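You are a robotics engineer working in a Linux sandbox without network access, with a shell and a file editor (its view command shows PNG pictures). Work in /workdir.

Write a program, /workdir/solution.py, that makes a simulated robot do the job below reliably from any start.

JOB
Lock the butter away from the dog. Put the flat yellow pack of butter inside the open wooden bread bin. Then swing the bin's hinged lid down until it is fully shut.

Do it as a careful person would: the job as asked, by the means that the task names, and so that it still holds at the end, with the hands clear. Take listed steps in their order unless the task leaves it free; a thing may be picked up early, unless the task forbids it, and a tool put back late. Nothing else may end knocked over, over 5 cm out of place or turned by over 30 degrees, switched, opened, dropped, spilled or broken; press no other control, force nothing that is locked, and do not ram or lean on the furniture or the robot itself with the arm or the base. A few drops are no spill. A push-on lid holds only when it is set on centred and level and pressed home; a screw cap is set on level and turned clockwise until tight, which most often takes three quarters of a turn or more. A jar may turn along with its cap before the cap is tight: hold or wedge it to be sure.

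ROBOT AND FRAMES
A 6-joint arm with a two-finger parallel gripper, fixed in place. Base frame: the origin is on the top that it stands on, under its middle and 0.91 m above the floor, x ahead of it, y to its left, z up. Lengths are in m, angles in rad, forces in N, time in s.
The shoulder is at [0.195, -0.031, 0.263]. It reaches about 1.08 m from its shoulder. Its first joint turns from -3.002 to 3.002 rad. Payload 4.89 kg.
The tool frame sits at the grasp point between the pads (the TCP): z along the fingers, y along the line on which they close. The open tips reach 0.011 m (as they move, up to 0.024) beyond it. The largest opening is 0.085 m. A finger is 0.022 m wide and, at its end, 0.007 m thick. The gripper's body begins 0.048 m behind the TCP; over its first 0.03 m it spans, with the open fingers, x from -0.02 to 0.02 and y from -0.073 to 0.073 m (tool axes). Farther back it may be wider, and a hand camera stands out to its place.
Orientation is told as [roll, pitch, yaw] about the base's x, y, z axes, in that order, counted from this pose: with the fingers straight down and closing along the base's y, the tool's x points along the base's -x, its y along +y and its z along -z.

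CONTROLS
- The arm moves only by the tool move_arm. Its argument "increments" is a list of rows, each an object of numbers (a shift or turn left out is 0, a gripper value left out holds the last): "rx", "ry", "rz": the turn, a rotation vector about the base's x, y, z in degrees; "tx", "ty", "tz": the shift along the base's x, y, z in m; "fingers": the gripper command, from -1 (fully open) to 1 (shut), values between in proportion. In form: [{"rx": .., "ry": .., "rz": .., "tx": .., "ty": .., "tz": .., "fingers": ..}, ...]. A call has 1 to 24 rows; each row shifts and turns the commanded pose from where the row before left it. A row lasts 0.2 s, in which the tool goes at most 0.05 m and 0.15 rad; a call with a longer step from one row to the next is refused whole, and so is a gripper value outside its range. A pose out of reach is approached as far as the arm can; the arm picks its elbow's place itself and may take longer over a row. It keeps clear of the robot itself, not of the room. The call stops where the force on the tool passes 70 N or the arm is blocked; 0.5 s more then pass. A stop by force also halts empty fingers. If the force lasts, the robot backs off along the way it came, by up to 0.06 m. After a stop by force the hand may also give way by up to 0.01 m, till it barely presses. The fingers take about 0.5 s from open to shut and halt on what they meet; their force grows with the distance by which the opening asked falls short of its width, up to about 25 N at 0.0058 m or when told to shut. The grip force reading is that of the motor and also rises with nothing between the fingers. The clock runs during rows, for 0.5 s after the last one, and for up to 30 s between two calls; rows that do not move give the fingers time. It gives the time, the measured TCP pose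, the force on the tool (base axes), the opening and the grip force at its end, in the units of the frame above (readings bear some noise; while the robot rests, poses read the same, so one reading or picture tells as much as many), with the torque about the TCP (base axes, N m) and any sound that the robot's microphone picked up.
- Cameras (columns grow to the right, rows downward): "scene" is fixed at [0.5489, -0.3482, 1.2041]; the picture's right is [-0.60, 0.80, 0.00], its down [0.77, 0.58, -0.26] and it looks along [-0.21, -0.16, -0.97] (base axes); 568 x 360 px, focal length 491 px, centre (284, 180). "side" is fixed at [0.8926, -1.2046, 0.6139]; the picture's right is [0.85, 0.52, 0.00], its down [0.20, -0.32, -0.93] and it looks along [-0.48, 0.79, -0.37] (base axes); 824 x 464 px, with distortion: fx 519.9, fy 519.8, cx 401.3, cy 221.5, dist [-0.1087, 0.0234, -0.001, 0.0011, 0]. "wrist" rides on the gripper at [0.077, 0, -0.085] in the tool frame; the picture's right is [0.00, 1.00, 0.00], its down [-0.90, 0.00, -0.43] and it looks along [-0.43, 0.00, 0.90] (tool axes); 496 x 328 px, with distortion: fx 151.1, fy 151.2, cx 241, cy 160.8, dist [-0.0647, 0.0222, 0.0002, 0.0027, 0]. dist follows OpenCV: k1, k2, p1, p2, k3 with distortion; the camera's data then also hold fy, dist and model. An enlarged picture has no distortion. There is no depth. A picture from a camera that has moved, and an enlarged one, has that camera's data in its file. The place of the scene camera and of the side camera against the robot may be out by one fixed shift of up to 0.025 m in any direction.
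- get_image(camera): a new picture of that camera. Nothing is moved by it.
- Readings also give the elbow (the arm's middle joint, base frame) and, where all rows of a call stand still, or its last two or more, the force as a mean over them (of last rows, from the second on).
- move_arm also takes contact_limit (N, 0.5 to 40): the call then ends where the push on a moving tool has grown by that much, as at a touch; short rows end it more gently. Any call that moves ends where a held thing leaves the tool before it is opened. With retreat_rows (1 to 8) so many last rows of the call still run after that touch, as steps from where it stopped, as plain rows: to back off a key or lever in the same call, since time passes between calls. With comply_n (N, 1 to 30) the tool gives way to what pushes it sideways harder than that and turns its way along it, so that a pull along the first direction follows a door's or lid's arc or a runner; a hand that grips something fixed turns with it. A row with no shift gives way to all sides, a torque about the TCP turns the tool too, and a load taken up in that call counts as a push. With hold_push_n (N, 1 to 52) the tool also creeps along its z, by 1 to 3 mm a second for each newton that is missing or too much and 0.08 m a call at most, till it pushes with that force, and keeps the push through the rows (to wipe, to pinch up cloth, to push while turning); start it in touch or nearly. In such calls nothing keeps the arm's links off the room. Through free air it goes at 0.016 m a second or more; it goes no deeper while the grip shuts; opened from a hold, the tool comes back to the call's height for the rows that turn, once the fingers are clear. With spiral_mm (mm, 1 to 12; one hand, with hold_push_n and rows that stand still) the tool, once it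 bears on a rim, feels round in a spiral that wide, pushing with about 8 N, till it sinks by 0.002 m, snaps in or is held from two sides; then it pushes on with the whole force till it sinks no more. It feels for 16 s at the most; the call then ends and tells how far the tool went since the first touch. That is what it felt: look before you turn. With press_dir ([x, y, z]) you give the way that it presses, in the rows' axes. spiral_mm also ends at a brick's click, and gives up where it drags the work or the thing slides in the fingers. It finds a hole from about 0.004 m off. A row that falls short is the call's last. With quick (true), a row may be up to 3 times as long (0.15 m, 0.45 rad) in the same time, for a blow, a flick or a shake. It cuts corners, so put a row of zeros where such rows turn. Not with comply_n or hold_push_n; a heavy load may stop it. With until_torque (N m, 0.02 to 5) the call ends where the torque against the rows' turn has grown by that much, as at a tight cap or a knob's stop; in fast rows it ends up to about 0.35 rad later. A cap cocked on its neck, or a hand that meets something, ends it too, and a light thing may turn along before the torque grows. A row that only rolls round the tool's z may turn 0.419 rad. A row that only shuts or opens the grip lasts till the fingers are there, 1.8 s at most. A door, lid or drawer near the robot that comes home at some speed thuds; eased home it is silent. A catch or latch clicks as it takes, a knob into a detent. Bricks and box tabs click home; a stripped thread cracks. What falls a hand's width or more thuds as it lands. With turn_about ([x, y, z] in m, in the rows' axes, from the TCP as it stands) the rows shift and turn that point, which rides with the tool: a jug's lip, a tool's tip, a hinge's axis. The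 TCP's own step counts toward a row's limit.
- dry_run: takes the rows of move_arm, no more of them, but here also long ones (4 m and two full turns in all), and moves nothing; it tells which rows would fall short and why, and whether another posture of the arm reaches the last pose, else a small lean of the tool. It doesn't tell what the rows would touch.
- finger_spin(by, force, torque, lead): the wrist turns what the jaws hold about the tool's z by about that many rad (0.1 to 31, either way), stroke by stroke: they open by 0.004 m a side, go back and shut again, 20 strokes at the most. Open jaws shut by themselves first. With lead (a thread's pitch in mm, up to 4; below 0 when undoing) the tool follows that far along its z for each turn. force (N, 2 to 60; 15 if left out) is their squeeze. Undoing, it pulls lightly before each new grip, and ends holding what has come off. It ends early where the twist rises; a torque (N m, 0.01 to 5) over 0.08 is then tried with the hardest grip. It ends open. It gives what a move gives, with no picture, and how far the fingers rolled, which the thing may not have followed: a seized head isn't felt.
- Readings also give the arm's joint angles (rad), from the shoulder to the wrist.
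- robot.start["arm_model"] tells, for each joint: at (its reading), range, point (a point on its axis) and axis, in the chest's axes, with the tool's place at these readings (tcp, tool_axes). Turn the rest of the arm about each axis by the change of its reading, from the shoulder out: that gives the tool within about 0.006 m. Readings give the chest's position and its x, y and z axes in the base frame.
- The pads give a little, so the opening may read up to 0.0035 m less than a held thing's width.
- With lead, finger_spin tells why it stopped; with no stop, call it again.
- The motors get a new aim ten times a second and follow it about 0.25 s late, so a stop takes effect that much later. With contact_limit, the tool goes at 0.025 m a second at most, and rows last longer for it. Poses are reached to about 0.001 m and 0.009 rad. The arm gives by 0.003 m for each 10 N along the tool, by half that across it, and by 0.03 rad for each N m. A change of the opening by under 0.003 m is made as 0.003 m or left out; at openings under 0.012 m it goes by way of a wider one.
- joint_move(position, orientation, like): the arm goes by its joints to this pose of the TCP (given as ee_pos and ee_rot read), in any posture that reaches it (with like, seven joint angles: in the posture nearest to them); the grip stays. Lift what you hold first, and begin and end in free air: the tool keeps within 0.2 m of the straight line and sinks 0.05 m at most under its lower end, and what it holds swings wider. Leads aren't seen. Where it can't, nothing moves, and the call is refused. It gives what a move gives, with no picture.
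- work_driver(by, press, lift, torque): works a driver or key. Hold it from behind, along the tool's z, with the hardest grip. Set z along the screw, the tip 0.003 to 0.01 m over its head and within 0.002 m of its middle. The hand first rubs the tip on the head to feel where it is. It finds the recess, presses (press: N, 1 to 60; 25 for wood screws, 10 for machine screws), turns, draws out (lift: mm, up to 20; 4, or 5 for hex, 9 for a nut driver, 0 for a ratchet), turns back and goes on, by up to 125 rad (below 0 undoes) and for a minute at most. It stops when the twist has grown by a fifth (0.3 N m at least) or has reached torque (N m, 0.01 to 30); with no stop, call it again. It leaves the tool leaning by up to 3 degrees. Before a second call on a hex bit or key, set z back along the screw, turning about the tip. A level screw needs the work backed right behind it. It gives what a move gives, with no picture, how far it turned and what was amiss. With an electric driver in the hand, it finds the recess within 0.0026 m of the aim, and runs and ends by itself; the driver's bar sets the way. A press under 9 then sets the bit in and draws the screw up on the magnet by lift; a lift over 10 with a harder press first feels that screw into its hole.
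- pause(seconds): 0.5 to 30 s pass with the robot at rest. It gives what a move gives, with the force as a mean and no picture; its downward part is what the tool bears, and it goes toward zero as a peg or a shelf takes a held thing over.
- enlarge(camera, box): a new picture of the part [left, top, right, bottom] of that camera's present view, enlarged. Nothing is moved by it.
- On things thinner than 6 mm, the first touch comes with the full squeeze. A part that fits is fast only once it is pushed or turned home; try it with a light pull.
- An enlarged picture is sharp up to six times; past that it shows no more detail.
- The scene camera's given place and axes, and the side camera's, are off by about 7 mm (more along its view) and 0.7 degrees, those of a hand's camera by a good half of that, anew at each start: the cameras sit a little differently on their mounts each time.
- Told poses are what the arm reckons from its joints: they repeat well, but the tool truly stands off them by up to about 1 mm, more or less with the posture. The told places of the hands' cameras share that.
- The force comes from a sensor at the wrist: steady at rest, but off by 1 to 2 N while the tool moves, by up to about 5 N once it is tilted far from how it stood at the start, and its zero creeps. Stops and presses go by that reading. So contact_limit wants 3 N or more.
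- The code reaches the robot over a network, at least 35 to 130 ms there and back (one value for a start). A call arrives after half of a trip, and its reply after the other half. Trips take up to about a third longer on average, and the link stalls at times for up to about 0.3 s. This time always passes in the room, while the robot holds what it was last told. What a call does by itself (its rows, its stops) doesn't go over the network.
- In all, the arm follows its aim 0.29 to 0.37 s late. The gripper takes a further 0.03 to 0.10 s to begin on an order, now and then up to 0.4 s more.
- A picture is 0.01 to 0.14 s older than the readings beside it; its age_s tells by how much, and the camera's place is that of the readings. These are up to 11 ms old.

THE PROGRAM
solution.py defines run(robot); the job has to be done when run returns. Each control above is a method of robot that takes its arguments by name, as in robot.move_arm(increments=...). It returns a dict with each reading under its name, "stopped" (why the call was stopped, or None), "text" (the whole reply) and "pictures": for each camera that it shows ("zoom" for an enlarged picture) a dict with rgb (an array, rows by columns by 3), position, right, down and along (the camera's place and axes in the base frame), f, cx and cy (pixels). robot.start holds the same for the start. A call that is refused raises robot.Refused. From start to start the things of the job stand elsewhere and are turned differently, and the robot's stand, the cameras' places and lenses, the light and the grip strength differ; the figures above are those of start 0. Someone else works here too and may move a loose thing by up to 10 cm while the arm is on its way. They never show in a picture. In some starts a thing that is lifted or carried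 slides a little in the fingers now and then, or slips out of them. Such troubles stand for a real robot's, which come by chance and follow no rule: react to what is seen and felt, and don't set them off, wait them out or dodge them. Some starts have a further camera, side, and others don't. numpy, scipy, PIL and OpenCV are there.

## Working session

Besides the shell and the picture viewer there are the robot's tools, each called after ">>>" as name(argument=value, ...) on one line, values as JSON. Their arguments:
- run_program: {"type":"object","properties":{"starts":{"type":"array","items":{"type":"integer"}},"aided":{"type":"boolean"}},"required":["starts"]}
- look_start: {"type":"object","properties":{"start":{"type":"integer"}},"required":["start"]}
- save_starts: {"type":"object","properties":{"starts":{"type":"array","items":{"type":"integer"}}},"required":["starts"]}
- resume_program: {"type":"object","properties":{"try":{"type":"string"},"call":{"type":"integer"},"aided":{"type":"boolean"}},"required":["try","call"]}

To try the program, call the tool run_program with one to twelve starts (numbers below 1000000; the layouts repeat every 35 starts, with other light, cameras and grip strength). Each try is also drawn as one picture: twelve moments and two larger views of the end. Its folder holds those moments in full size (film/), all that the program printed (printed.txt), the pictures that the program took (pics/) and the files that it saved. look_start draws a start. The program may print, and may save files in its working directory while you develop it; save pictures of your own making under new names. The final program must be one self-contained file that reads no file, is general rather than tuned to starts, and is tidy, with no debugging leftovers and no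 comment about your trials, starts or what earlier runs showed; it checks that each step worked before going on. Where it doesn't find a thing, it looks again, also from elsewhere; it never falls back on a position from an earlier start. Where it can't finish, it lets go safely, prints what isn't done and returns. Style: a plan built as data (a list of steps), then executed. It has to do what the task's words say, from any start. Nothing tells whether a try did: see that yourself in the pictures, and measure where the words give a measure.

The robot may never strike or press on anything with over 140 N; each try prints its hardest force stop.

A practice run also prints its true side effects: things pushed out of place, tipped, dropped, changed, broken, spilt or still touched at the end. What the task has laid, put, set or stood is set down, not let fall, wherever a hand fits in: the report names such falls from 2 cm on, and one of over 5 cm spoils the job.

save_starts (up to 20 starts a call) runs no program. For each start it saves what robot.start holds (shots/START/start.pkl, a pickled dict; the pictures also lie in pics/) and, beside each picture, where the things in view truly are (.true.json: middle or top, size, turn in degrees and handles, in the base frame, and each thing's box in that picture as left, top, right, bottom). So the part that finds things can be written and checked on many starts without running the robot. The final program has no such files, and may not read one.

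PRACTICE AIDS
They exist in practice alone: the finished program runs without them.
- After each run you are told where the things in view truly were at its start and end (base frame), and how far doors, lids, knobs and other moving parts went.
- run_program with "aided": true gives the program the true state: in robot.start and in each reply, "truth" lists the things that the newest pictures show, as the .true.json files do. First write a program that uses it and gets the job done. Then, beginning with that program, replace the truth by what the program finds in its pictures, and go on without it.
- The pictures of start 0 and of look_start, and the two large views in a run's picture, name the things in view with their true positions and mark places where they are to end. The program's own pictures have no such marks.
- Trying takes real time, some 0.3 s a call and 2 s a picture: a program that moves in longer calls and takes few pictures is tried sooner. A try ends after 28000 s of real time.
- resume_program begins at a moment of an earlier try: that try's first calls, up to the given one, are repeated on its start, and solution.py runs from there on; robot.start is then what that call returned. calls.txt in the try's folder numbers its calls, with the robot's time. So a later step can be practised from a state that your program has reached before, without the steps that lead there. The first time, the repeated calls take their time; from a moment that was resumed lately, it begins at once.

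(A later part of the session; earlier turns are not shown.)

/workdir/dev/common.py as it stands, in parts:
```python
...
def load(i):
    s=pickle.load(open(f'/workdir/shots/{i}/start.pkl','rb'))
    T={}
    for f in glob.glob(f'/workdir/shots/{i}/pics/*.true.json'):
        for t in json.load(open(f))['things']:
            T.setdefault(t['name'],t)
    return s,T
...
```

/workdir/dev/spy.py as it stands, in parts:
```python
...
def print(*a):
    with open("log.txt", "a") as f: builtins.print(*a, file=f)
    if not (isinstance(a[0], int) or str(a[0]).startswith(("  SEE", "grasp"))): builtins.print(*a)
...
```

```bash
cd /workdir; for s in 12 3; do echo == $s; cut -c1-330 runs/011_start$s/log.txt | head -50; done; ls runs/011_start12
```

```text
== 12
  SEE bin 0.6544 -0.5997 yaw 314.4 match 0.96 lid 82.8 ERR -13.3 -1.8 -0.6
  SEE pack 0.4089 -0.6227 yaw 7.9 match 0.96 h 0.045 ERR -9.8 17.8 -0.1
1 look_at_bin:430 move_ 8 t 2.9 [0.5135, -0.5271, 0.4295] F [0.0, -0.3, -0.2] w 0.0852 B [0.421, -0.639, 0.023] 8.0 tilt 0 lid 80.0
2 look_at_bin:431 picture wrist
  SEE bin 0.6579 -0.6084 yaw 315.6 match 0.97 lid 80.7 ERR -4.8 -5.2 0.6
3 pick:452 move_ 3 t 4.4 [0.5135, -0.5271, 0.43] F [0.2, 0.0, -0.4] w 0.0852 B [0.421, -0.639, 0.023] 8.0 tilt 0 lid 80.0
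grasp [ 0.409 -0.623  0.026  0.     0.     0.138] 0.023 True
5 pick:455 move_ 9 t 7.1 [0.4093, -0.6224, 0.1865] F [0.1, -0.5, -0.1] w 0.0852 B [0.421, -0.639, 0.023] 8.0 tilt 0 lid 80.0
6 pick:456 picture wrist
  SEE pack 0.4232 -0.6405 yaw 8.4 match 0.94 h 0.045 ERR 2.0 -1.8 0.4
grasp [ 0.423 -0.64   0.026  0.     0.     0.146] 0.025 True
8 pick:455 move_ 3 t 8.7 [0.4231, -0.6406, 0.0959] F [0.1, -0.1, -0.2] w 0.0852 B [0.421, -0.639, 0.023] 8.0 tilt 0 lid 80.0
9 pick:456 picture wrist
  SEE pack 0.4240 -0.6406 yaw 7.9 match 0.94 h 0.045 ERR 2.7 -2.0 -0.1
grasp [ 0.424 -0.641  0.026  0.     0.     0.138] 0.025 True
11 pick:468 move_ 1 t 10.0 [0.4237, -0.6402, 0.0709] F [0.2, -0.6, -0.1] w 0.0852 B [0.421, -0.639, 0.023] 8.0 tilt 0 rel [ 3  2 48] lid 80.0
12 pick:469 move_ 9 t 12.6 [0.4237, -0.6407, 0.0259] F [0.1, 0.1, 0.1] w 0.0852 B [0.421, -0.639, 0.023] 8.0 tilt 0 rel [2 2 3] lid 80.0
13 pick:470 picture wrist
  SEE pack 0.4289 -0.6400 yaw 8.5 match 0.89 h 0.045 ERR 7.7 -2.1 0.5
14 pick:471 move_ 3 t 14.6 [0.4237, -0.6405, 0.0259] F [-0.5, 0.8, 1.5] w 0.0648 B [0.421, -0.641, 0.023] 8.0 tilt 0 rel [3 0 3] lid 80.0
15 pick:472 picture wrist
16 carry:477 move_ 4 t 16.5 [0.4237, -0.6402, 0.0956] F [0.4, -0.4, -2.9] w 0.0648 B [0.421, -0.641, 0.092] 8.0 tilt 0 rel [3 0 4] lid 80.0
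17 carry:478 picture wrist
18 carry:481 move_ 8 t 19.0 [0.4265, -0.4309, 0.1863] F [0.2, 0.1, -2.3] w 0.0648 B [0.424, -0.429, 0.176] -44.0 tilt 2 rel [ 3  0 10] lid 79.5
19 carry:482 picture wrist
20 carry:482 picture scene
21 carry:483 move_ 9 t 21.9 [0.6047, -0.6052, 0.1861] F [0.1, -0.3, -2.8] w 0.0648 B [0.604, -0.602, 0.17] -45.0 tilt 5 rel [ 3  1 16] lid 79.5
22 carry:484 picture wrist
23 carry:485 move_ 10 t 25.6 [0.6392, -0.6115, 0.1432] F [3.0, 0.2, 3.3] w 0.074 B [0.635, -0.608, 0.138] -46.0 tilt 22 rel [6 0 5] lid 79.3 stops so far: 1, the hardest at 84 N stopped in row 10: the force on the tool passed its limit at 84 N (the readings are from after the stop)
== 3
  SEE bin 0.6709 -0.5957 yaw 314.9 match 0.95 lid 78.6 ERR -4.6 12.8 -0.1
  SEE pack 0.1979 -0.3070 yaw 37.3 match 0.84 h 0.045 ERR 7.1 4.6 -0.7
1 look_at_bin:430 move_ 13 t 4.8 [0.5296, -0.5251, 0.43] F [-1.6, 0.0, -1.1] w 0.0851 B [0.195, -0.315, 0.023] 38.0 tilt 0 lid 80.0
2 look_at_bin:431 picture wrist
  SEE bin 0.6640 -0.6095 yaw 314.9 match 0.94 lid 80.4 ERR 0.4 -1.7 -0.1
3 pick:452 move_ 3 t 7.2 [0.5296, -0.5251, 0.43] F [-1.5, 0.2, -1.3] w 0.0851 B [0.195, -0.315, 0.023] 38.0 tilt 0 lid 80.0
grasp [ 0.198 -0.307  0.026  0.     0.    -2.49 ] 0.298 True
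5 pick:455 move_ 15 t 11.0 [0.1984, -0.3075, 0.185] F [0.1, -0.3, 0.2] w 0.0851 B [0.195, -0.315, 0.023] 38.0 tilt 0 lid 80.0
6 pick:456 picture wrist
  SEE pack 0.1886 -0.3138 yaw 38.5 match 0.90 h 0.045 ERR -4.2 4.9 0.5
grasp [ 0.189 -0.314  0.026  0.     0.    -2.469] 0.3 True
8 pick:455 move_ 3 t 12.7 [0.1887, -0.3135, 0.096] F [-0.4, 0.1, 0.3] w 0.0851 B [0.195, -0.315, 0.023] 38.0 tilt 0 lid 80.0
9 pick:456 picture wrist
  SEE pack 0.1882 -0.3147 yaw 38.1 match 0.92 h 0.045 ERR -5.1 4.4 0.1
grasp [ 0.188 -0.315  0.026  0.     0.    -2.477] 0.3 True
11 pick:468 move_ 1 t 13.9 [0.1876, -0.3148, 0.0712] F [-0.3, 0.2, 0.4] w 0.0851 B [0.195, -0.315, 0.023] 38.0 tilt 0 rel [ 6  5 48] lid 80.0
12 pick:469 move_ 10 t 16.7 [0.1894, -0.3154, 0.0261] F [-0.3, -0.1, 0.3] w 0.0851 B [0.195, -0.315, 0.023] 38.0 tilt 0 rel [5 3 3] lid 80.0
13 pick:470 picture wrist
  SEE pack 0.1860 -0.3171 yaw 37.8 match 0.91 h 0.045 ERR -8.4 3.8 -0.2
14 pick:471 move_ 3 t 19.3 [0.1892, -0.3149, 0.0258] F [0.6, -1.3, 0.7] w 0.0648 B [0.193, -0.312, 0.023] 38.0 tilt 0 rel [5 0 3] lid 80.0
15 pick:472 picture wrist
16 carry:477 move_ 4 t 21.1 [0.1887, -0.3149, 0.0959] F [-0.2, 0.0, -0.4] w 0.0 B [0.192, -0.312, 0.023] 38.0 tilt 0 lid 80.0 stopped in row 4: the held thing left the tool
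calls.txt
film
film.png
log.txt
pics
printed.txt
solution.py
v000_scene.pkl
v000_side.pkl
v000_wrist.pkl
v002_wrist.pkl
v006_wrist.pkl
v009_wrist.pkl
v013_wrist.pkl
v015_wrist.pkl
v017_wrist.pkl
v019_wrist.pkl
v020_scene.pkl
v022_wrist.pkl
```

```bash
cd /workdir; for s in 1 4 7 26; do echo == $s; grep -E "rel|SEE" runs/011_start$s/log.txt | cut -c1-230 ; done; cat dev/sheet.py
```

```text
== 1
  SEE bin 0.6197 -0.6720 yaw 315.6 match 0.96 lid 80.2 ERR 12.9 -27.9 0.6
  SEE pack 0.2756 -0.5080 yaw -7.1 match 0.92 h 0.045 ERR -19.8 -30.7 0.9
  SEE bin 0.6275 -0.6380 yaw 315.4 match 0.94 lid 81.8 ERR -5.3 1.8 0.4
  SEE pack 0.3030 -0.4776 yaw -8.7 match 0.93 h 0.045 ERR 3.6 2.9 -0.7
  SEE pack 0.3034 -0.4785 yaw -9.1 match 0.90 h 0.045 ERR 4.1 2.1 -1.1
11 pick:468 move_ 1 t 9.9 [0.3035, -0.4786, 0.0714] F [0.1, 0.3, -0.2] w 0.0851 B [0.299, -0.48, 0.023] -8.0 tilt 0 rel [ 4 -2 48] lid 80.0
12 pick:469 move_ 10 t 12.7 [0.3035, -0.4788, 0.0264] F [-0.2, 0.4, 0.4] w 0.0851 B [0.299, -0.48, 0.023] -8.0 tilt 0 rel [ 4 -2  3] lid 80.0
  SEE pack 0.3090 -0.4729 yaw -7.5 match 0.88 h 0.045 ERR 9.0 8.4 0.5
14 pick:471 move_ 3 t 14.5 [0.3034, -0.4789, 0.0269] F [-0.8, -0.1, 3.1] w 0.0655 B [0.3, -0.478, 0.023] -8.0 tilt 0 rel [3 0 4] lid 80.0
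16 carry:477 move_ 4 t 16.1 [0.3034, -0.4787, 0.0961] F [0.1, 0.8, -2.8] w 0.0655 B [0.299, -0.478, 0.092] -8.0 tilt 0 rel [4 0 4] lid 80.0
18 carry:481 move_ 5 t 18.0 [0.3964, -0.4591, 0.187] F [0.7, 0.0, -2.8] w 0.0655 B [0.394, -0.456, 0.183] -43.0 tilt 1 rel [4 1 4] lid 80.0
21 carry:483 move_ 9 t 20.7 [0.574, -0.6342, 0.1865] F [0.8, 0.6, -2.3] w 0.0655 B [0.571, -0.631, 0.182] -43.0 tilt 4 rel [4 0 4] lid 80.0
23 carry:485 move_ 10 t 23.5 [0.6153, -0.6345, 0.0826] F [0.4, -0.4, -2.2] w 0.0655 B [0.613, -0.631, 0.078] -43.0 tilt 3 rel [4 1 5] lid 80.0
25 carry:487 pause 0 t 24.7 [0.6152, -0.6345, 0.0827] F [0.5, -0.5, -1.9] w 0.0651 B [0.612, -0.631, 0.078] -43.0 tilt 3 rel [5 0 5] lid 80.0
26 carry:489 move_ 23 t 30.1 [0.6154, -0.6339, 0.071] F [0.6, -0.1, -2.1] w 0.0651 B [0.613, -0.631, 0.067] -43.0 tilt 3 rel [4 0 4] lid 80.0
27 carry:490 pause 0 t 31.2 [0.6154, -0.6339, 0.0711] F [0.4, -0.3, -2.5] w 0.0651 B [0.613, -0.631, 0.067] -43.0 tilt 3 rel [4 0 4] lid 80.0
28 carry:489 move_ 23 t 36.5 [0.6152, -0.634, 0.0595] F [1.4, -0.1, -1.3] w 0.0651 B [0.613, -0.631, 0.055] -43.0 tilt 3 rel [4 0 5] lid 80.0
29 carry:490 pause 0 t 37.6 [0.6152, -0.634, 0.0595] F [1.2, 0.2, -1.6] w 0.0651 B [0.613, -0.631, 0.055] -44.0 tilt 3 rel [4 0 5] lid 80.0
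30 carry:489 move_ 23 t 42.3 [0.6153, -0.6336, 0.0519] F [0.5, -0.4, -0.8] w 0.0651 B [0.613, -0.631, 0.048] -44.0 tilt 3 rel [3 0 4] lid 80.0 stopped in row 21: the force on the tool changed by as much as was asked
31 carry:490 pause 0 t 43.4 [0.6153, -0.6337, 0.052] F [0.5, 0.1, -0.9] w 0.0651 B [0.613, -0.631, 0.048] -44.0 tilt 3 rel [4 0 4] lid 80.0
32 carry:489 move_ 23 t 45.4 [0.6154, -0.6337, 0.0514] F [0.8, -0.2, -0.6] w 0.0651 B [0.613, -0.631, 0.047] -44.0 tilt 3 rel [4 0 4] lid 80.0 stopped in row 7: the force on the tool changed by as much as was asked
33 carry:490 pause 0 t 46.4 [0.6154, -0.6338, 0.0516] F [0.6, 0.2, -0.7] w 0.0651 B [0.613, -0.631, 0.047] -44.0 tilt 3 rel [4 0 5] lid 80.0
34 carry:489 move_ 23 t 48.3 [0.6156, -0.6341, 0.0514] F [1.4, 0.1, -0.8] w 0.0651 B [0.613, -0.631, 0.047] -44.0 tilt 3 rel [4 0 4] lid 80.0 stopped in row 7: the force on the tool changed by as much as was asked
35 carry:490 pause 0 t 49.4 [0.6156, -0.6342, 0.0515] F [1.0, 0.2, -0.8] w 0.0651 B [0.613, -0.631, 0.047] -44.0 tilt 3 rel [4 0 5] lid 80.0
36 carry:489 move_ 23 t 51.2 [0.6157, -0.6342, 0.0514] F [1.1, -0.4, -0.7] w 0.0651 B [0.613, -0.631, 0.047] -44.0 tilt 3 rel [4 0 4] lid 80.0 stopped in row 6: the force on the tool changed by as much as was asked
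37 carry:490 pause 0 t 52.3 [0.6157, -0.6343, 0.0515] F [0.9, -0.3, -0.8] w 0.0651 B [0.613, -0.631, 0.047] -44.0 tilt 3 rel [4 0 5] lid 79.9
38 carry:489 move_ 23 t 54.1 [0.6156, -0.6341, 0.0511] F [0.9, 0.4, 0.0] w 0.0651 B [0.613, -0.631, 0.047] -44.0 tilt 3 rel [4 0 4] lid 79.9 stopped in row 7: the force on the tool changed by as much as was asked
39 carry:490 pause 0 t 55.2 [0.6156, -0.6342, 0.0512] F [1.0, 0.3, -0.4] w 0.0651 B [0.613, -0.631, 0.047] -44.0 tilt 3 rel [4 0 4] lid 79.9
40 carry:489 move_ 23 t 57.0 [0.6158, -0.6342, 0.0512] F [1.4, 0.0, -0.4] w 0.0651 B [0.613, -0.631, 0.047] -44.0 tilt 3 rel [4 0 4] lid 79.9 stopped in row 6: the force on the tool changed by as much as was asked
41 carry:490 pause 0 t 58.1 [0.6158, -0.6343, 0.0514] F [1.3, 0.3, -1.1] w 0.0651 B [0.613, -0.631, 0.047] -44.0 tilt 3 rel [4 0 4] lid 79.9
42 carry:492 move_ 3 t 59.6 [0.6153, -0.6338, 0.0507] F [0.5, 0.3, -0.1] w 0.0784 B [0.614, -0.63, 0.047] -44.0 tilt 1 rel [4 2 4] lid 79.9
  SEE pack 0.6230 -0.6310 yaw 133.6 match 0.92 h 0.045 ERR -6.9 -5.8 -2.4
  SEE bin 0.6275 -0.6391 yaw 315.0 match 0.98 lid 81.9 ERR -4.5 1.0 0.0
  SEE bin 0.6281 -0.6406 yaw 314.8 match 0.98 lid 2.7 ERR -3.0 0.3 -0.2
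== 4
  SEE bin 0.6695 -0.6594 yaw 313.6 match 0.97 lid 80.6 ERR -11.1 16.8 -1.4
  SEE pack 0.1821 -0.4850 yaw 135.4 match 0.94 h 0.045 ERR 17.4 -25.0 -0.6
  SEE bin 0.6668 -0.6805 yaw 314.6 match 0.97 lid 78.7 ERR 2.4 0.2 -0.4
  SEE pack 0.1790 -0.5166 yaw 136.2 match 0.89 h 0.045 ERR -2.5 -0.2 0.2
  SEE pack 0.1822 -0.5004 yaw 139.0 match 0.91 h 0.045 ERR -11.3 17.2 0.0
  SEE pack 0.1878 -0.4658 yaw 141.2 match 0.92 h 0.045 ERR -1.4 3.8 1.2
  SEE pack 0.1908 -0.4662 yaw 140.3 match 0.88 h 0.045 ERR -4.0 2.1 0.3
17 pick:468 move_ 1 t 12.4 [0.1906, -0.4661, 0.0709] F [0.2, 0.3, 0.1] w 0.0853 B [0.189, -0.462, 0.023] -40.0 tilt 0 rel [ 4  2 48] lid 80.0
18 pick:469 move_ 9 t 14.9 [0.1904, -0.4655, 0.0257] F [-0.1, 0.3, 0.3] w 0.0853 B [0.189, -0.462, 0.023] -40.0 tilt 0 rel [3 2 3] lid 80.0
  SEE pack 0.1943 -0.4693 yaw 140.2 match 0.92 h 0.045 ERR -8.7 2.2 0.2
20 pick:471 move_ 3 t 16.6 [0.1904, -0.4654, 0.0258] F [0.1, -0.5, 0.3] w 0.0648 B [0.188, -0.463, 0.023] -40.0 tilt 0 rel [3 0 3] lid 80.0
22 carry:477 move_ 4 t 18.2 [0.1909, -0.4655, 0.0956] F [0.1, 0.2, -2.7] w 0.0648 B [0.188, -0.463, 0.092] -40.0 tilt 0 rel [4 0 4] lid 80.0
24 carry:481 move_ 9 t 20.8 [0.4379, -0.4987, 0.186] F [0.2, 0.3, -3.1] w 0.0648 B [0.436, -0.496, 0.182] -45.0 tilt 0 rel [3 1 4] lid 80.0
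27 carry:483 move_ 9 t 23.4 [0.6134, -0.6777, 0.1862] F [-0.5, 0.6, -2.2] w 0.0648 B [0.612, -0.675, 0.183] -45.0 tilt 4 rel [3 1 3] lid 80.0
29 carry:485 move_ 10 t 26.2 [0.6541, -0.676, 0.081] F [-0.7, -0.2, -1.7] w 0.0648 B [0.653, -0.673, 0.078] -45.0 tilt 4 rel [3 1 3] lid 80.0
31 carry:487 pause 0 t 27.3 [0.6543, -0.6758, 0.0809] F [-0.7, 0.1, -2.0] w 0.0648 B [0.653, -0.673, 0.078] -45.0 tilt 4 rel [3 1 3] lid 80.0
32 carry:489 move_ 23 t 32.6 [0.6545, -0.676, 0.0696] F [-0.2, 0.5, -1.5] w 0.0648 B [0.653, -0.673, 0.066] -45.0 tilt 4 rel [3 1 4] lid 80.0
33 carry:490 pause 0 t 33.7 [0.6546, -0.676, 0.0697] F [-0.3, 0.5, -1.6] w 0.0648 B [0.653, -0.673, 0.066] -45.0 tilt 4 rel [3 1 4] lid 80.0
34 carry:489 move_ 23 t 39.0 [0.6546, -0.6759, 0.0578] F [-0.4, -0.1, -2.2] w 0.0648 B [0.653, -0.673, 0.055] -45.0 tilt 4 rel [3 1 3] lid 80.0
35 carry:490 pause 0 t 40.0 [0.6546, -0.6758, 0.0579] F [-0.6, -0.1, -2.0] w 0.0648 B [0.653, -0.673, 0.055] -45.0 tilt 4 rel [3 1 3] lid 80.0
36 carry:489 move_ 23 t 44.2 [0.6545, -0.6759, 0.051] F [-0.4, -0.2, 0.0] w 0.0648 B [0.653, -0.673, 0.048] -45.0 tilt 4 rel [3 1 3] lid 80.0 stopped in row 18: the force on the tool changed by as much as was asked
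37 carry:490 pause 0 t 45.3 [0.6546, -0.676, 0.0511] F [-0.1, 0.2, -0.8] w 0.0648 B [0.653, -0.673, 0.048] -45.0 tilt 4 rel [3 1 3] lid 80.0
38 carry:489 move_ 23 t 47.4 [0.6543, -0.6757, 0.0505] F [-0.3, -1.0, -0.2] w 0.0648 B [0.653, -0.673, 0.047] -45.0 tilt 4 rel [3 1 4] lid 79.9 stopped in row 8: the force on the tool changed by as much as was asked
39 carry:490 pause 0 t 48.5 [0.6543, -0.6757, 0.0506] F [-0.3, -0.6, -0.6] w 0.0648 B [0.653, -0.673, 0.048] -45.0 tilt 4 rel [3 1 3] lid 79.9
40 carry:489 move_ 23 t 50.3 [0.6543, -0.6759, 0.0503] F [0.0, -0.6, 0.3] w 0.0648 B [0.653, -0.673, 0.047] -45.0 tilt 4 rel [3 1 3] lid 79.9 stopped in row 7: the force on the tool changed by as much as was asked
41 carry:490 pause 0 t 51.4 [0.6544, -0.676, 0.0504] F [0.1, -0.3, 0.1] w 0.0648 B [0.653, -0.673, 0.047] -45.0 tilt 4 rel [3 1 3] lid 79.9
42 carry:492 move_ 3 t 52.9 [0.6543, -0.6761, 0.0494] F [-0.5, -0.4, 0.3] w 0.0783 B [0.655, -0.672, 0.047] -45.0 tilt 1 rel [2 3 3] lid 79.9
  SEE pack 0.6561 -0.6778 yaw 134.2 match 0.89 h 0.045 ERR -4.9 3.2 -0.8
  SEE bin 0.6660 -0.6795 yaw 315.1 match 0.97 lid 78.3 ERR 1.1 0.3 0.1
  SEE bin 0.6651 -0.6830 yaw 315.0 match 0.98 lid 0.0 ERR 2.9 -2.8 0.0
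== 7
  SEE bin 0.6050 -0.6152 yaw 314.9 match 0.98 lid 80.0 ERR 12.8 2.7 -0.1
  SEE pack 0.2336 -0.4315 yaw 114.1 match 0.91 h 0.045 ERR -12.5 -4.9 0.1
  SEE bin 0.5991 -0.6101 yaw 315.4 match 0.95 lid 78.8 ERR 5.1 2.1 0.4
  SEE pack 0.2263 -0.4263 yaw 114.2 match 0.97 h 0.045 ERR -4.9 -0.3 0.2
  SEE pack 0.2271 -0.4292 yaw 114.3 match 0.93 h 0.045 ERR -7.9 0.1 0.3
11 pick:468 move_ 1 t 10.2 [0.2272, -0.4285, 0.071] F [-0.1, 0.0, 0.5] w 0.0852 B [0.224, -0.422, 0.023] -66.0 tilt 0 rel [ 7  0 48] lid 80.0
12 pick:469 move_ 10 t 13.0 [0.2272, -0.4295, 0.0258] F [0.2, 0.1, 0.5] w 0.0852 B [0.224, -0.422, 0.023] -66.0 tilt 0 rel [8 0 3] lid 80.0
  SEE pack 0.2281 -0.4328 yaw 113.9 match 0.94 h 0.045 ERR -11.5 0.6 -0.1
14 pick:471 move_ 3 t 14.9 [0.2273, -0.4296, 0.026] F [0.0, -0.7, 0.9] w 0.0648 B [0.224, -0.422, 0.023] -66.0 tilt 0 rel [8 0 3] lid 80.0
16 carry:477 move_ 4 t 16.6 [0.2271, -0.4299, 0.0957] F [0.2, -0.1, -3.2] w 0.0648 B [0.224, -0.422, 0.092] -66.0 tilt 0 rel [8 0 4] lid 80.0
18 carry:481 move_ 6 t 18.6 [0.3683, -0.4315, 0.1861] F [0.0, 0.2, -2.5] w 0.0648 B [0.362, -0.426, 0.182] -45.0 tilt 0 rel [ 8 -1  4] lid 80.0
21 carry:483 move_ 9 t 21.4 [0.5461, -0.607, 0.1856] F [-0.6, 0.1, -2.3] w 0.0648 B [0.541, -0.601, 0.182] -44.0 tilt 3 rel [8 0 4] lid 80.0
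23 carry:485 move_ 10 t 24.2 [0.5866, -0.6057, 0.0818] F [-0.7, 0.1, -2.1] w 0.0648 B [0.581, -0.6, 0.078] -44.0 tilt 3 rel [8 0 4] lid 80.0
25 carry:487 pause 0 t 25.4 [0.5863, -0.6058, 0.0818] F [-0.4, -0.3, -1.8] w 0.0648 B [0.581, -0.6, 0.078] -44.0 tilt 3 rel [8 0 4] lid 80.0
26 carry:489 move_ 23 t 30.8 [0.5867, -0.6057, 0.0703] F [-0.4, 0.2, -1.7] w 0.0648 B [0.581, -0.6, 0.066] -44.0 tilt 3 rel [8 0 4] lid 80.0
27 carry:490 pause 0 t 31.9 [0.5866, -0.6058, 0.0704] F [-0.2, 0.2, -1.8] w 0.0648 B [0.581, -0.6, 0.067] -44.0 tilt 3 rel [8 0 3] lid 80.0
28 carry:489 move_ 23 t 37.2 [0.5863, -0.6063, 0.0587] F [-0.3, -0.3, -2.0] w 0.0648 B [0.581, -0.6, 0.055] -44.0 tilt 3 rel [8 1 4] lid 80.0
29 carry:490 pause 0 t 38.3 [0.5863, -0.6063, 0.0587] F [-0.3, -0.1, -2.0] w 0.0648 B [0.581, -0.6, 0.055] -44.0 tilt 3 rel [8 1 4] lid 80.0
30 carry:489 move_ 23 t 42.7 [0.5865, -0.6064, 0.0516] F [-0.2, 0.0, -0.1] w 0.0648 B [0.581, -0.601, 0.048] -44.0 tilt 3 rel [8 0 4] lid 80.0 stopped in row 19: the force on the tool changed by as much as was asked
31 carry:490 pause 0 t 43.8 [0.5865, -0.6065, 0.0517] F [-0.3, 0.3, -0.5] w 0.0648 B [0.581, -0.601, 0.048] -44.0 tilt 3 rel [8 0 4] lid 80.0
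32 carry:489 move_ 23 t 45.9 [0.5866, -0.6066, 0.0511] F [0.2, -0.1, 0.1] w 0.0648 B [0.581, -0.601, 0.047] -44.0 tilt 3 rel [8 0 4] lid 80.0 stopped in row 7: the force on the tool changed by as much as was asked
33 carry:490 pause 0 t 47.0 [0.5867, -0.6067, 0.0512] F [-0.2, 0.0, -0.2] w 0.0648 B [0.581, -0.601, 0.047] -44.0 tilt 3 rel [8 0 4] lid 80.0
34 carry:489 move_ 23 t 48.9 [0.5861, -0.6064, 0.0508] F [0.5, 0.0, 0.2] w 0.0648 B [0.58, -0.601, 0.047] -44.0 tilt 3 rel [ 8 -1  4] lid 79.9 stopped in row 7: the force on the tool changed by as much as was asked
35 carry:490 pause 0 t 50.0 [0.5861, -0.6065, 0.0509] F [0.2, 0.1, -0.3] w 0.0648 B [0.581, -0.601, 0.047] -44.0 tilt 3 rel [7 0 4] lid 79.9
36 carry:489 move_ 23 t 51.8 [0.5863, -0.6066, 0.0507] F [0.3, 0.1, -0.2] w 0.0648 B [0.581, -0.601, 0.047] -44.0 tilt 3 rel [8 0 4] lid 79.9 stopped in row 6: the force on the tool changed by as much as was asked
37 carry:490 pause 0 t 52.9 [0.5863, -0.6067, 0.0508] F [0.0, 0.1, -0.2] w 0.0648 B [0.581, -0.601, 0.047] -44.0 tilt 3 rel [8 0 4] lid 79.9
38 carry:489 move_ 23 t 54.5 [0.5865, -0.6063, 0.0506] F [0.3, -0.1, 0.0] w 0.0648 B [0.581, -0.6, 0.047] -44.0 tilt 3 rel [8 0 4] lid 79.9 stopped in row 5: the force on the tool changed by as much as was asked
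39 carry:490 pause 0 t 55.6 [0.5865, -0.6063, 0.0507] F [-0.2, -0.1, -0.4] w 0.0648 B [0.581, -0.601, 0.047] -44.0 tilt 3 rel [8 0 4] lid 79.9
40 carry:489 move_ 23 t 57.5 [0.5862, -0.6063, 0.0506] F [0.3, -0.2, -0.3] w 0.0648 B [0.581, -0.601, 0.047] -44.0 tilt 3 rel [7 0 4] lid 79.9 stopped in row 6: the force on the tool changed by as much as was asked
41 carry:490 pause 0 t 58.6 [0.5862, -0.6064, 0.0507] F [0.0, 0.0, -0.4] w 0.0648 B [0.581, -0.601, 0.047] -44.0 tilt 3 rel [8 0 4] lid 79.9
42 carry:492 move_ 3 t 60.1 [0.5863, -0.6065, 0.0496] F [-0.5, -0.2, 0.1] w 0.0784 B [0.582, -0.6, 0.047] -44.0 tilt 1 rel [8 1 3] lid 79.9
  SEE pack 0.5891 -0.6074 yaw 135.4 match 0.90 h 0.045 ERR -10.2 0.3 -0.6
  SEE bin 0.5987 -0.6096 yaw 315.5 match 0.95 lid 78.8 ERR 4.5 2.1 0.5
  SEE bin 0.5988 -0.6146 yaw 314.8 match 0.98 lid -0.0 ERR 8.1 -1.3 -0.2
== 26
  SEE bin 0.6023 -0.5999 yaw 314.1 match 0.99 lid 79.4 ERR 0.0 11.6 -0.9
  SEE pack 0.3503 -0.6240 yaw 86.0 match 0.88 h 0.045 ERR 8.5 -5.7 -1.0
  SEE bin 0.5944 -0.6046 yaw 315.2 match 0.98 lid 79.5 ERR -2.1 2.7 0.2
  SEE pack 0.3467 -0.6308 yaw 86.9 match 0.94 h 0.045 ERR 1.3 -2.6 -0.1
  SEE pack 0.3467 -0.6320 yaw 87.2 match 0.92 h 0.045 ERR 0.2 -2.7 0.2
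11 pick:468 move_ 1 t 9.4 [0.3468, -0.6318, 0.0712] F [0.2, -0.4, -0.1] w 0.0853 B [0.344, -0.632, 0.023] 87.0 tilt 0 rel [-1 -3 48] lid 80.0
12 pick:469 move_ 10 t 12.0 [0.347, -0.6317, 0.0259] F [-0.4, -0.5, 0.5] w 0.0853 B [0.344, -0.632, 0.023] 87.0 tilt 0 rel [ 0 -3  3] lid 80.0
  SEE pack 0.3462 -0.6398 yaw 87.6 match 0.92 h 0.045 ERR -7.7 -2.6 0.6
14 pick:471 move_ 3 t 13.7 [0.347, -0.6317, 0.0264] F [0.7, -0.6, 1.1] w 0.0653 B [0.346, -0.632, 0.023] 87.0 tilt 0 rel [ 0 -1  3] lid 80.0
16 carry:477 move_ 4 t 15.2 [0.3468, -0.6314, 0.0961] F [0.1, -0.4, -2.4] w 0.0653 B [0.346, -0.632, 0.092] 87.0 tilt 0 rel [-1 -1  4] lid 80.0
18 carry:481 move_ 12 t 18.3 [0.3633, -0.4258, 0.1859] F [-0.1, -1.2, -2.2] w 0.0653 B [0.362, -0.426, 0.182] 136.0 tilt 0 rel [ 1 -1  4] lid 80.0
21 carry:483 move_ 9 t 20.9 [0.5419, -0.6007, 0.1872] F [-0.3, -0.6, -2.8] w 0.0653 B [0.54, -0.601, 0.184] 136.0 tilt 3 rel [ 1 -2  3] lid 80.0
23 carry:485 move_ 10 t 23.7 [0.5811, -0.6003, 0.081] F [-0.5, -0.5, -2.1] w 0.0653 B [0.58, -0.601, 0.077] 135.0 tilt 3 rel [ 0 -2  4] lid 80.0
25 carry:487 pause 0 t 24.8 [0.581, -0.6004, 0.0813] F [-0.4, -0.7, -2.1] w 0.0653 B [0.58, -0.601, 0.078] 135.0 tilt 3 rel [ 0 -1  3] lid 80.0
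26 carry:489 move_ 23 t 30.1 [0.5807, -0.6008, 0.0703] F [0.6, -0.7, -2.6] w 0.0653 B [0.579, -0.602, 0.067] 135.0 tilt 3 rel [ 0 -2  3] lid 80.0
27 carry:490 pause 0 t 31.1 [0.5807, -0.6008, 0.0703] F [0.4, -0.6, -2.7] w 0.0653 B [0.579, -0.602, 0.067] 135.0 tilt 3 rel [ 0 -2  3] lid 80.0
28 carry:489 move_ 23 t 36.4 [0.5815, -0.6004, 0.059] F [-0.1, -1.2, -1.9] w 0.0653 B [0.58, -0.601, 0.055] 135.0 tilt 3 rel [ 1 -2  4] lid 80.0
29 carry:490 pause 0 t 37.4 [0.5815, -0.6004, 0.059] F [0.2, -1.2, -2.3] w 0.0653 B [0.58, -0.601, 0.055] 135.0 tilt 3 rel [ 1 -2  4] lid 80.0
30 carry:489 move_ 23 t 41.7 [0.581, -0.6013, 0.0516] F [0.7, -0.6, -0.5] w 0.0653 B [0.58, -0.602, 0.048] 135.0 tilt 3 rel [ 0 -1  4] lid 80.0 stopped in row 18: the force on the tool changed by as much as was asked
31 carry:490 pause 0 t 42.7 [0.581, -0.6013, 0.0516] F [0.5, -0.4, -0.7] w 0.0653 B [0.58, -0.602, 0.048] 135.0 tilt 3 rel [ 0 -1  4] lid 80.0
32 carry:489 move_ 23 t 44.5 [0.5812, -0.6011, 0.051] F [-0.3, -0.3, -0.1] w 0.0653 B [0.58, -0.602, 0.048] 135.0 tilt 3 rel [ 0 -2  3] lid 80.0 stopped in row 6: the force on the tool changed by as much as was asked
33 carry:490 pause 0 t 45.6 [0.5812, -0.6012, 0.0511] F [-0.3, 0.0, -0.3] w 0.0653 B [0.58, -0.602, 0.048] 135.0 tilt 3 rel [ 0 -2  3] lid 80.0
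34 carry:489 move_ 23 t 47.3 [0.5812, -0.6013, 0.0508] F [-0.3, -0.8, 0.0] w 0.0653 B [0.58, -0.602, 0.047] 135.0 tilt 3 rel [ 0 -2  4] lid 80.0 stopped in row 6: the force on the tool changed by as much as was asked
35 carry:490 pause 0 t 48.4 [0.5813, -0.6014, 0.051] F [-0.5, -0.6, -0.2] w 0.0653 B [0.58, -0.602, 0.047] 135.0 tilt 3 rel [ 0 -2  4] lid 80.0
36 carry:492 move_ 3 t 49.8 [0.5812, -0.6012, 0.0498] F [-0.3, -0.5, 0.3] w 0.0785 B [0.581, -0.601, 0.047] 135.0 tilt 1 rel [0 0 3] lid 80.0
  SEE pack 0.5850 -0.6020 yaw 134.3 match 0.89 h 0.045 ERR -3.5 -2.2 -0.7
  SEE bin 0.5951 -0.6042 yaw 315.3 match 0.98 lid 79.4 ERR -1.8 3.5 0.3
  SEE bin 0.5939 -0.6069 yaw 315.3 match 0.99 lid 0.0 ERR -0.8 0.7 0.3
import sys,glob,pickle,cv2,numpy as np
d=sys.argv[1]; ims=[]
fs=sorted(glob.glob(d+'/v*.pkl')); 
if len(sys.argv)>2: fs=[f for f in fs if int(f.split('/')[-1][1:4]) in map(int,sys.argv[2:])]
for f in fs:
    if 'v000_s' in f and len(sys.argv)==2: continue
    im=cv2.resize(pickle.load(open(f,'rb'))[0]['rgb'][:,:,::-1].copy(),(372,246),interpolation=cv2.INTER_AREA); cv2.putText(im,f.split('/')[-1][1:4],(4,18),0,0.6,(0,0,255),2); ims.append(im)
c=min(4,len(ims)); ims+=[ims[0]*0]*(-len(ims)%c)
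cv2.imwrite('/workdir/view/a.png',np.vstack([np.hstack(ims[i:i+c]) for i in range(0,len(ims),c)]))
```

```bash
cd /workdir; python dev/sheet.py runs/011_start12 2 6 9 13 15 17 19 20 22; python - <<'E'
import pickle
for n in ("v002_wrist","v017_wrist","v019_wrist","v020_scene","v022_wrist"):
    p,T,s=pickle.load(open(f"/workdir/runs/011_start12/{n}.pkl","rb"))
    print(n,{k:(v.get("centre",v.get("top")),v.get("yaw")) for k,v in T.items() if "bin" in k or "butter" in k})
E
```

```text
v002_wrist {'salted butter box': ([0.421, -0.639, 0.023], 8.0), 'bread bin inside': ([0.665, -0.608, 0.012], -45.0), 'bread bin lid': ([0.724, -0.548, 0.253], None), 'bread bin': ([0.665, -0.608, 0.065], -45.0)}
v017_wrist {'salted butter box': ([0.421, -0.641, 0.092], 8.0), 'bread bin inside': ([0.665, -0.608, 0.012], -45.0), 'bread bin lid': ([0.724, -0.548, 0.253], None), 'bread bin': ([0.665, -0.608, 0.065], -45.0), 'bin liner roll': ([0.569, -0.25, 0.028], -77.0)}
v019_wrist {'salted butter box': ([0.424, -0.429, 0.176], -44.0), 'bread bin inside': ([0.675, -0.58, 0.012], -54.0), 'bread bin lid': ([0.743, -0.53, 0.253], None), 'bread bin': ([0.675, -0.58, 0.065], -54.0), 'bin liner roll': ([0.569, -0.25, 0.028], -77.0)}
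v020_scene {'salted butter box': ([0.424, -0.429, 0.176], -44.0), 'bread bin inside': ([0.675, -0.58, 0.012], -54.0), 'bread bin lid': ([0.743, -0.53, 0.253], None), 'bread bin': ([0.675, -0.58, 0.065], -54.0), 'bin liner roll': ([0.569, -0.25, 0.028], -77.0)}
v022_wrist {'salted butter box': ([0.604, -0.602, 0.17], -45.0), 'bread bin inside': ([0.675, -0.58, 0.012], -54.0), 'bread bin lid': ([0.743, -0.53, 0.253], None), 'bread bin': ([0.675, -0.58, 0.065], -54.0), 'bin liner roll': ([0.569, -0.25, 0.028], -77.0)}
```

View /workdir/view/a.png

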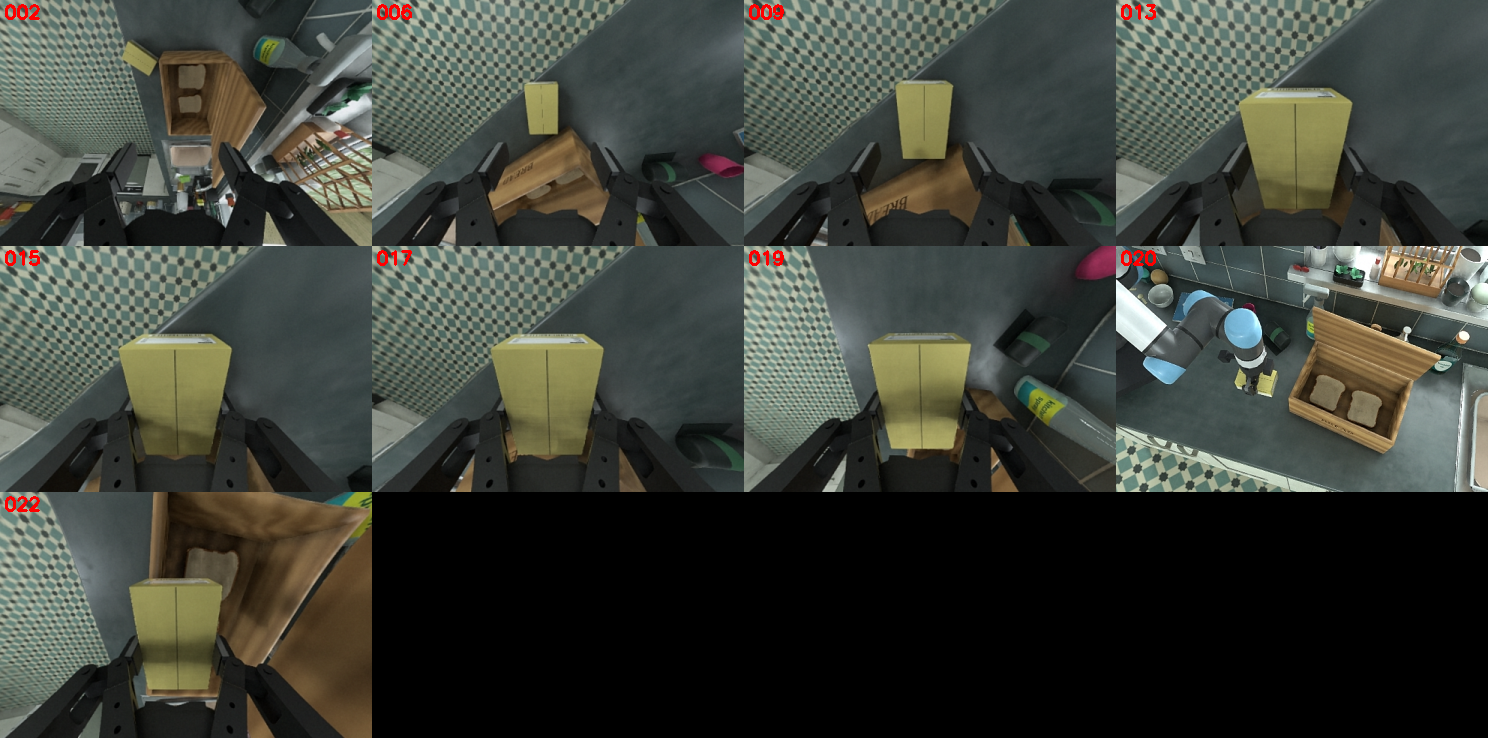

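```bash
cd /workdir/dev; cat common.py; python - <<'E'
import json,numpy as np,glob
rows=[]
for i in range(35):
    T={}
    for f in glob.glob(f'/workdir/shots/{i}/pics/*.true.json'):
        d=json.load(open(f))
        for t in (d if isinstance(d,list) else d.get('things',d)):
            T[t['name']]=t
    b=T['salted butter box']; B=T['bread bin inside']
    c=np.array(b['centre']); C=np.array(B.get('centre',B.get('top'))); a=np.radians(B['yaw'])
    d=c[:2]-C[:2]; u=d@[np.cos(a),np.sin(a)]; v=d@[-np.sin(a),np.cos(a)]
    r=c[:2]-[0.06,0]
    rad=np.degrees(np.arctan2(r[1],r[0]))
    print(i,'bin',C[:2],B['yaw'],'pack',c[:2],b['yaw'],'r %.3f'%np.hypot(*r),'yaw-rad %4.0f'%((b['yaw']-rad+90)%180-90),'u %.2f v %.2f'%(u,v), 'yaw-bin %4.0f'%((b['yaw']-B['yaw']+90)%180-90))
E
ls /workdir/shots/34/pics
```

```text
import pickle, json, glob, os, numpy as np
def load(i):
    s=pickle.load(open(f'/workdir/shots/{i}/start.pkl','rb'))
    T={}
    for f in glob.glob(f'/workdir/shots/{i}/pics/*.true.json'):
        for t in json.load(open(f))['things']:
            T.setdefault(t['name'],t)
    return s,T
def ids(): return sorted(int(x) for x in os.listdir('/workdir/shots'))
import cv2
from scipy.spatial.transform import Rotation as Rot
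def Rz(a): return Rot.from_rotvec([0,0,a]).as_matrix()
def proj(p,X):
    X=np.atleast_2d(X)-p['position']; x=X@p['right']; y=X@p['down']; z=X@p['along']; x=x/z;y=y/z
    if 'dist' in p:
        k1,k2,p1,p2,k3=p['dist']; r=x*x+y*y; g=1+k1*r+k2*r*r+k3*r**3
        x,y=x*g+2*p1*x*y+p2*(r+2*x*x), y*g+p1*(r+2*y*y)+2*p2*x*y
    return np.c_[p['f']*x+p['cx'],p.get('fy',p['f'])*y+p['cy']]
def draw(im,p,segs,k,col=(0,255,0)):
    for a,b in segs:
        P=np.linspace(a,b,12)
        if ((P-p['position'])@p['along']).min()<0.02: continue
        q=proj(p,P); cv2.polylines(im,[np.int32((q*k-0.5)*16)],False,col,1,cv2.LINE_AA,4)
def boxsegs(lo,hi):
    import itertools
    C=[np.array(c) for c in itertools.product(*zip(lo,hi))]
    return [(a,b) for i,a in enumerate(C) for b in C[i+1:] if (a!=b).sum()==1]
0 bin [ 0.629 -0.573] -45.0 pack [ 0.249 -0.453] -167.0 r 0.491 yaw-rad   80 u -0.35 v -0.18 yaw-bin   58
1 bin [ 0.63  -0.643] -45.0 pack [ 0.299 -0.48 ] -8.0 r 0.536 yaw-rad   56 u -0.35 v -0.12 yaw-bin   37
2 bin [ 0.665 -0.608] -45.0 pack [ 0.42  -0.635] 136.0 r 0.730 yaw-rad   16 u -0.15 v -0.19 yaw-bin    1
3 bin [ 0.665 -0.608] -45.0 pack [ 0.195 -0.315] 38.0 r 0.343 yaw-rad  -75 u -0.54 v -0.13 yaw-bin   83
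4 bin [ 0.665 -0.679] -45.0 pack [ 0.177 -0.515] -44.0 r 0.528 yaw-rad   33 u -0.46 v -0.23 yaw-bin    1
5 bin [ 0.63  -0.643] -45.0 pack [ 0.223 -0.511] -177.0 r 0.536 yaw-rad   75 u -0.38 v -0.19 yaw-bin   48
6 bin [ 0.665 -0.608] -45.0 pack [ 0.298 -0.249] 78.0 r 0.344 yaw-rad  -56 u -0.51 v -0.01 yaw-bin  -57
7 bin [ 0.594 -0.608] -45.0 pack [ 0.224 -0.422] -66.0 r 0.453 yaw-rad    3 u -0.39 v -0.13 yaw-bin  -21
8 bin [0.608 0.594] 45.0 pack [0.304 0.153] -110.0 r 0.288 yaw-rad   38 u -0.53 v -0.10 yaw-bin   25
9 bin [ 0.629 -0.573] -45.0 pack [ 0.255 -0.491] 39.0 r 0.528 yaw-rad  -73 u -0.32 v -0.21 yaw-bin   84
10 bin [ 0.7   -0.643] -45.0 pack [ 0.378 -0.441] -111.0 r 0.544 yaw-rad  -57 u -0.37 v -0.08 yaw-bin  -66
11 bin [ 0.594 -0.608] -45.0 pack [ 0.26  -0.324] -2.0 r 0.381 yaw-rad   56 u -0.44 v -0.04 yaw-bin   43
12 bin [ 0.665 -0.608] -45.0 pack [ 0.421 -0.639] 8.0 r 0.734 yaw-rad   69 u -0.15 v -0.19 yaw-bin   53
13 bin [ 0.63  -0.643] -45.0 pack [ 0.31  -0.639] -60.0 r 0.686 yaw-rad    9 u -0.23 v -0.22 yaw-bin  -15
14 bin [ 0.665 -0.679] -45.0 pack [ 0.247 -0.477] 161.0 r 0.512 yaw-rad   50 u -0.44 v -0.15 yaw-bin   26
15 bin [ 0.665 -0.679] -45.0 pack [ 0.332 -0.462] 24.0 r 0.536 yaw-rad   84 u -0.39 v -0.08 yaw-bin   69
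16 bin [ 0.63  -0.643] -45.0 pack [ 0.318 -0.243] 69.0 r 0.354 yaw-rad  -68 u -0.50 v 0.06 yaw-bin  -66
17 bin [ 0.665 -0.679] -45.0 pack [ 0.41  -0.518] -59.0 r 0.625 yaw-rad   -3 u -0.29 v -0.07 yaw-bin  -14
18 bin [ 0.665 -0.679] -45.0 pack [ 0.409 -0.388] 132.0 r 0.522 yaw-rad    0 u -0.39 v 0.02 yaw-bin   -3
19 bin [ 0.665 -0.679] -45.0 pack [ 0.369 -0.561] 133.0 r 0.640 yaw-rad   14 u -0.29 v -0.13 yaw-bin   -2
20 bin [0.95 0.04] 0.0 pack [ 0.388 -0.028] -173.0 r 0.329 yaw-rad   12 u -0.56 v -0.07 yaw-bin    7
21 bin [0.85 0.14] 0.0 pack [0.603 0.028] 152.0 r 0.544 yaw-rad  -31 u -0.25 v -0.11 yaw-bin  -28
22 bin [ 0.629 -0.643] -45.0 pack [ 0.359 -0.359] 25.0 r 0.467 yaw-rad   75 u -0.39 v 0.01 yaw-bin   70
23 bin [ 0.629 -0.643] -45.0 pack [ 0.207 -0.421] 168.0 r 0.446 yaw-rad   59 u -0.46 v -0.14 yaw-bin   33
24 bin [ 0.665 -0.608] -45.0 pack [ 0.312 -0.542] -116.0 r 0.598 yaw-rad  -51 u -0.30 v -0.20 yaw-bin  -71
25 bin [ 0.629 -0.643] -45.0 pack [ 0.412 -0.41 ] -72.0 r 0.540 yaw-rad  -23 u -0.32 v 0.01 yaw-bin  -27
26 bin [ 0.594 -0.608] -45.0 pack [ 0.344 -0.632] 87.0 r 0.693 yaw-rad  -27 u -0.16 v -0.19 yaw-bin  -48
27 bin [ 0.665 -0.608] -45.0 pack [ 0.377 -0.258] 117.0 r 0.409 yaw-rad  -24 u -0.45 v 0.04 yaw-bin  -18
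28 bin [ 0.594 -0.608] -45.0 pack [ 0.443 -0.377] 162.0 r 0.537 yaw-rad   27 u -0.27 v 0.06 yaw-bin   27
29 bin [ 0.665 -0.679] -45.0 pack [ 0.327 -0.238] -117.0 r 0.358 yaw-rad  -75 u -0.55 v 0.07 yaw-bin  -72
30 bin [ 0.665 -0.679] -45.0 pack [ 0.298 -0.482] -141.0 r 0.538 yaw-rad  -77 u -0.40 v -0.12 yaw-bin   84
31 bin [0.95 0.04] 0.0 pack [0.393 0.089] -118.0 r 0.345 yaw-rad   47 u -0.56 v 0.05 yaw-bin   62
32 bin [ 0.594 -0.608] -45.0 pack [ 0.267 -0.504] 172.0 r 0.545 yaw-rad   60 u -0.30 v -0.16 yaw-bin   37
33 bin [ 0.63  -0.643] -45.0 pack [ 0.432 -0.488] 150.0 r 0.614 yaw-rad   23 u -0.25 v -0.03 yaw-bin   15
34 bin [0.643 0.629] 45.0 pack [0.281 0.153] -53.0 r 0.269 yaw-rad  -88 u -0.59 v -0.08 yaw-bin   82
000_scene.json
000_scene.png
000_scene.true.json
000_side.json
000_side.png
000_side.true.json
000_wrist.json
000_wrist.png
000_wrist.true.json
```

```bash
cd /workdir; python - <<'E'
import cv2,numpy as np
a=[cv2.resize(cv2.imread(f'shots/{i}/pics/000_{c}.png'),(700,420)) for i in (34,8) for c in ('scene','side')]
cv2.imwrite('view/a.png',np.vstack([np.hstack(a[:2]),np.hstack(a[2:])]))
E
```

```text
(no output)
```

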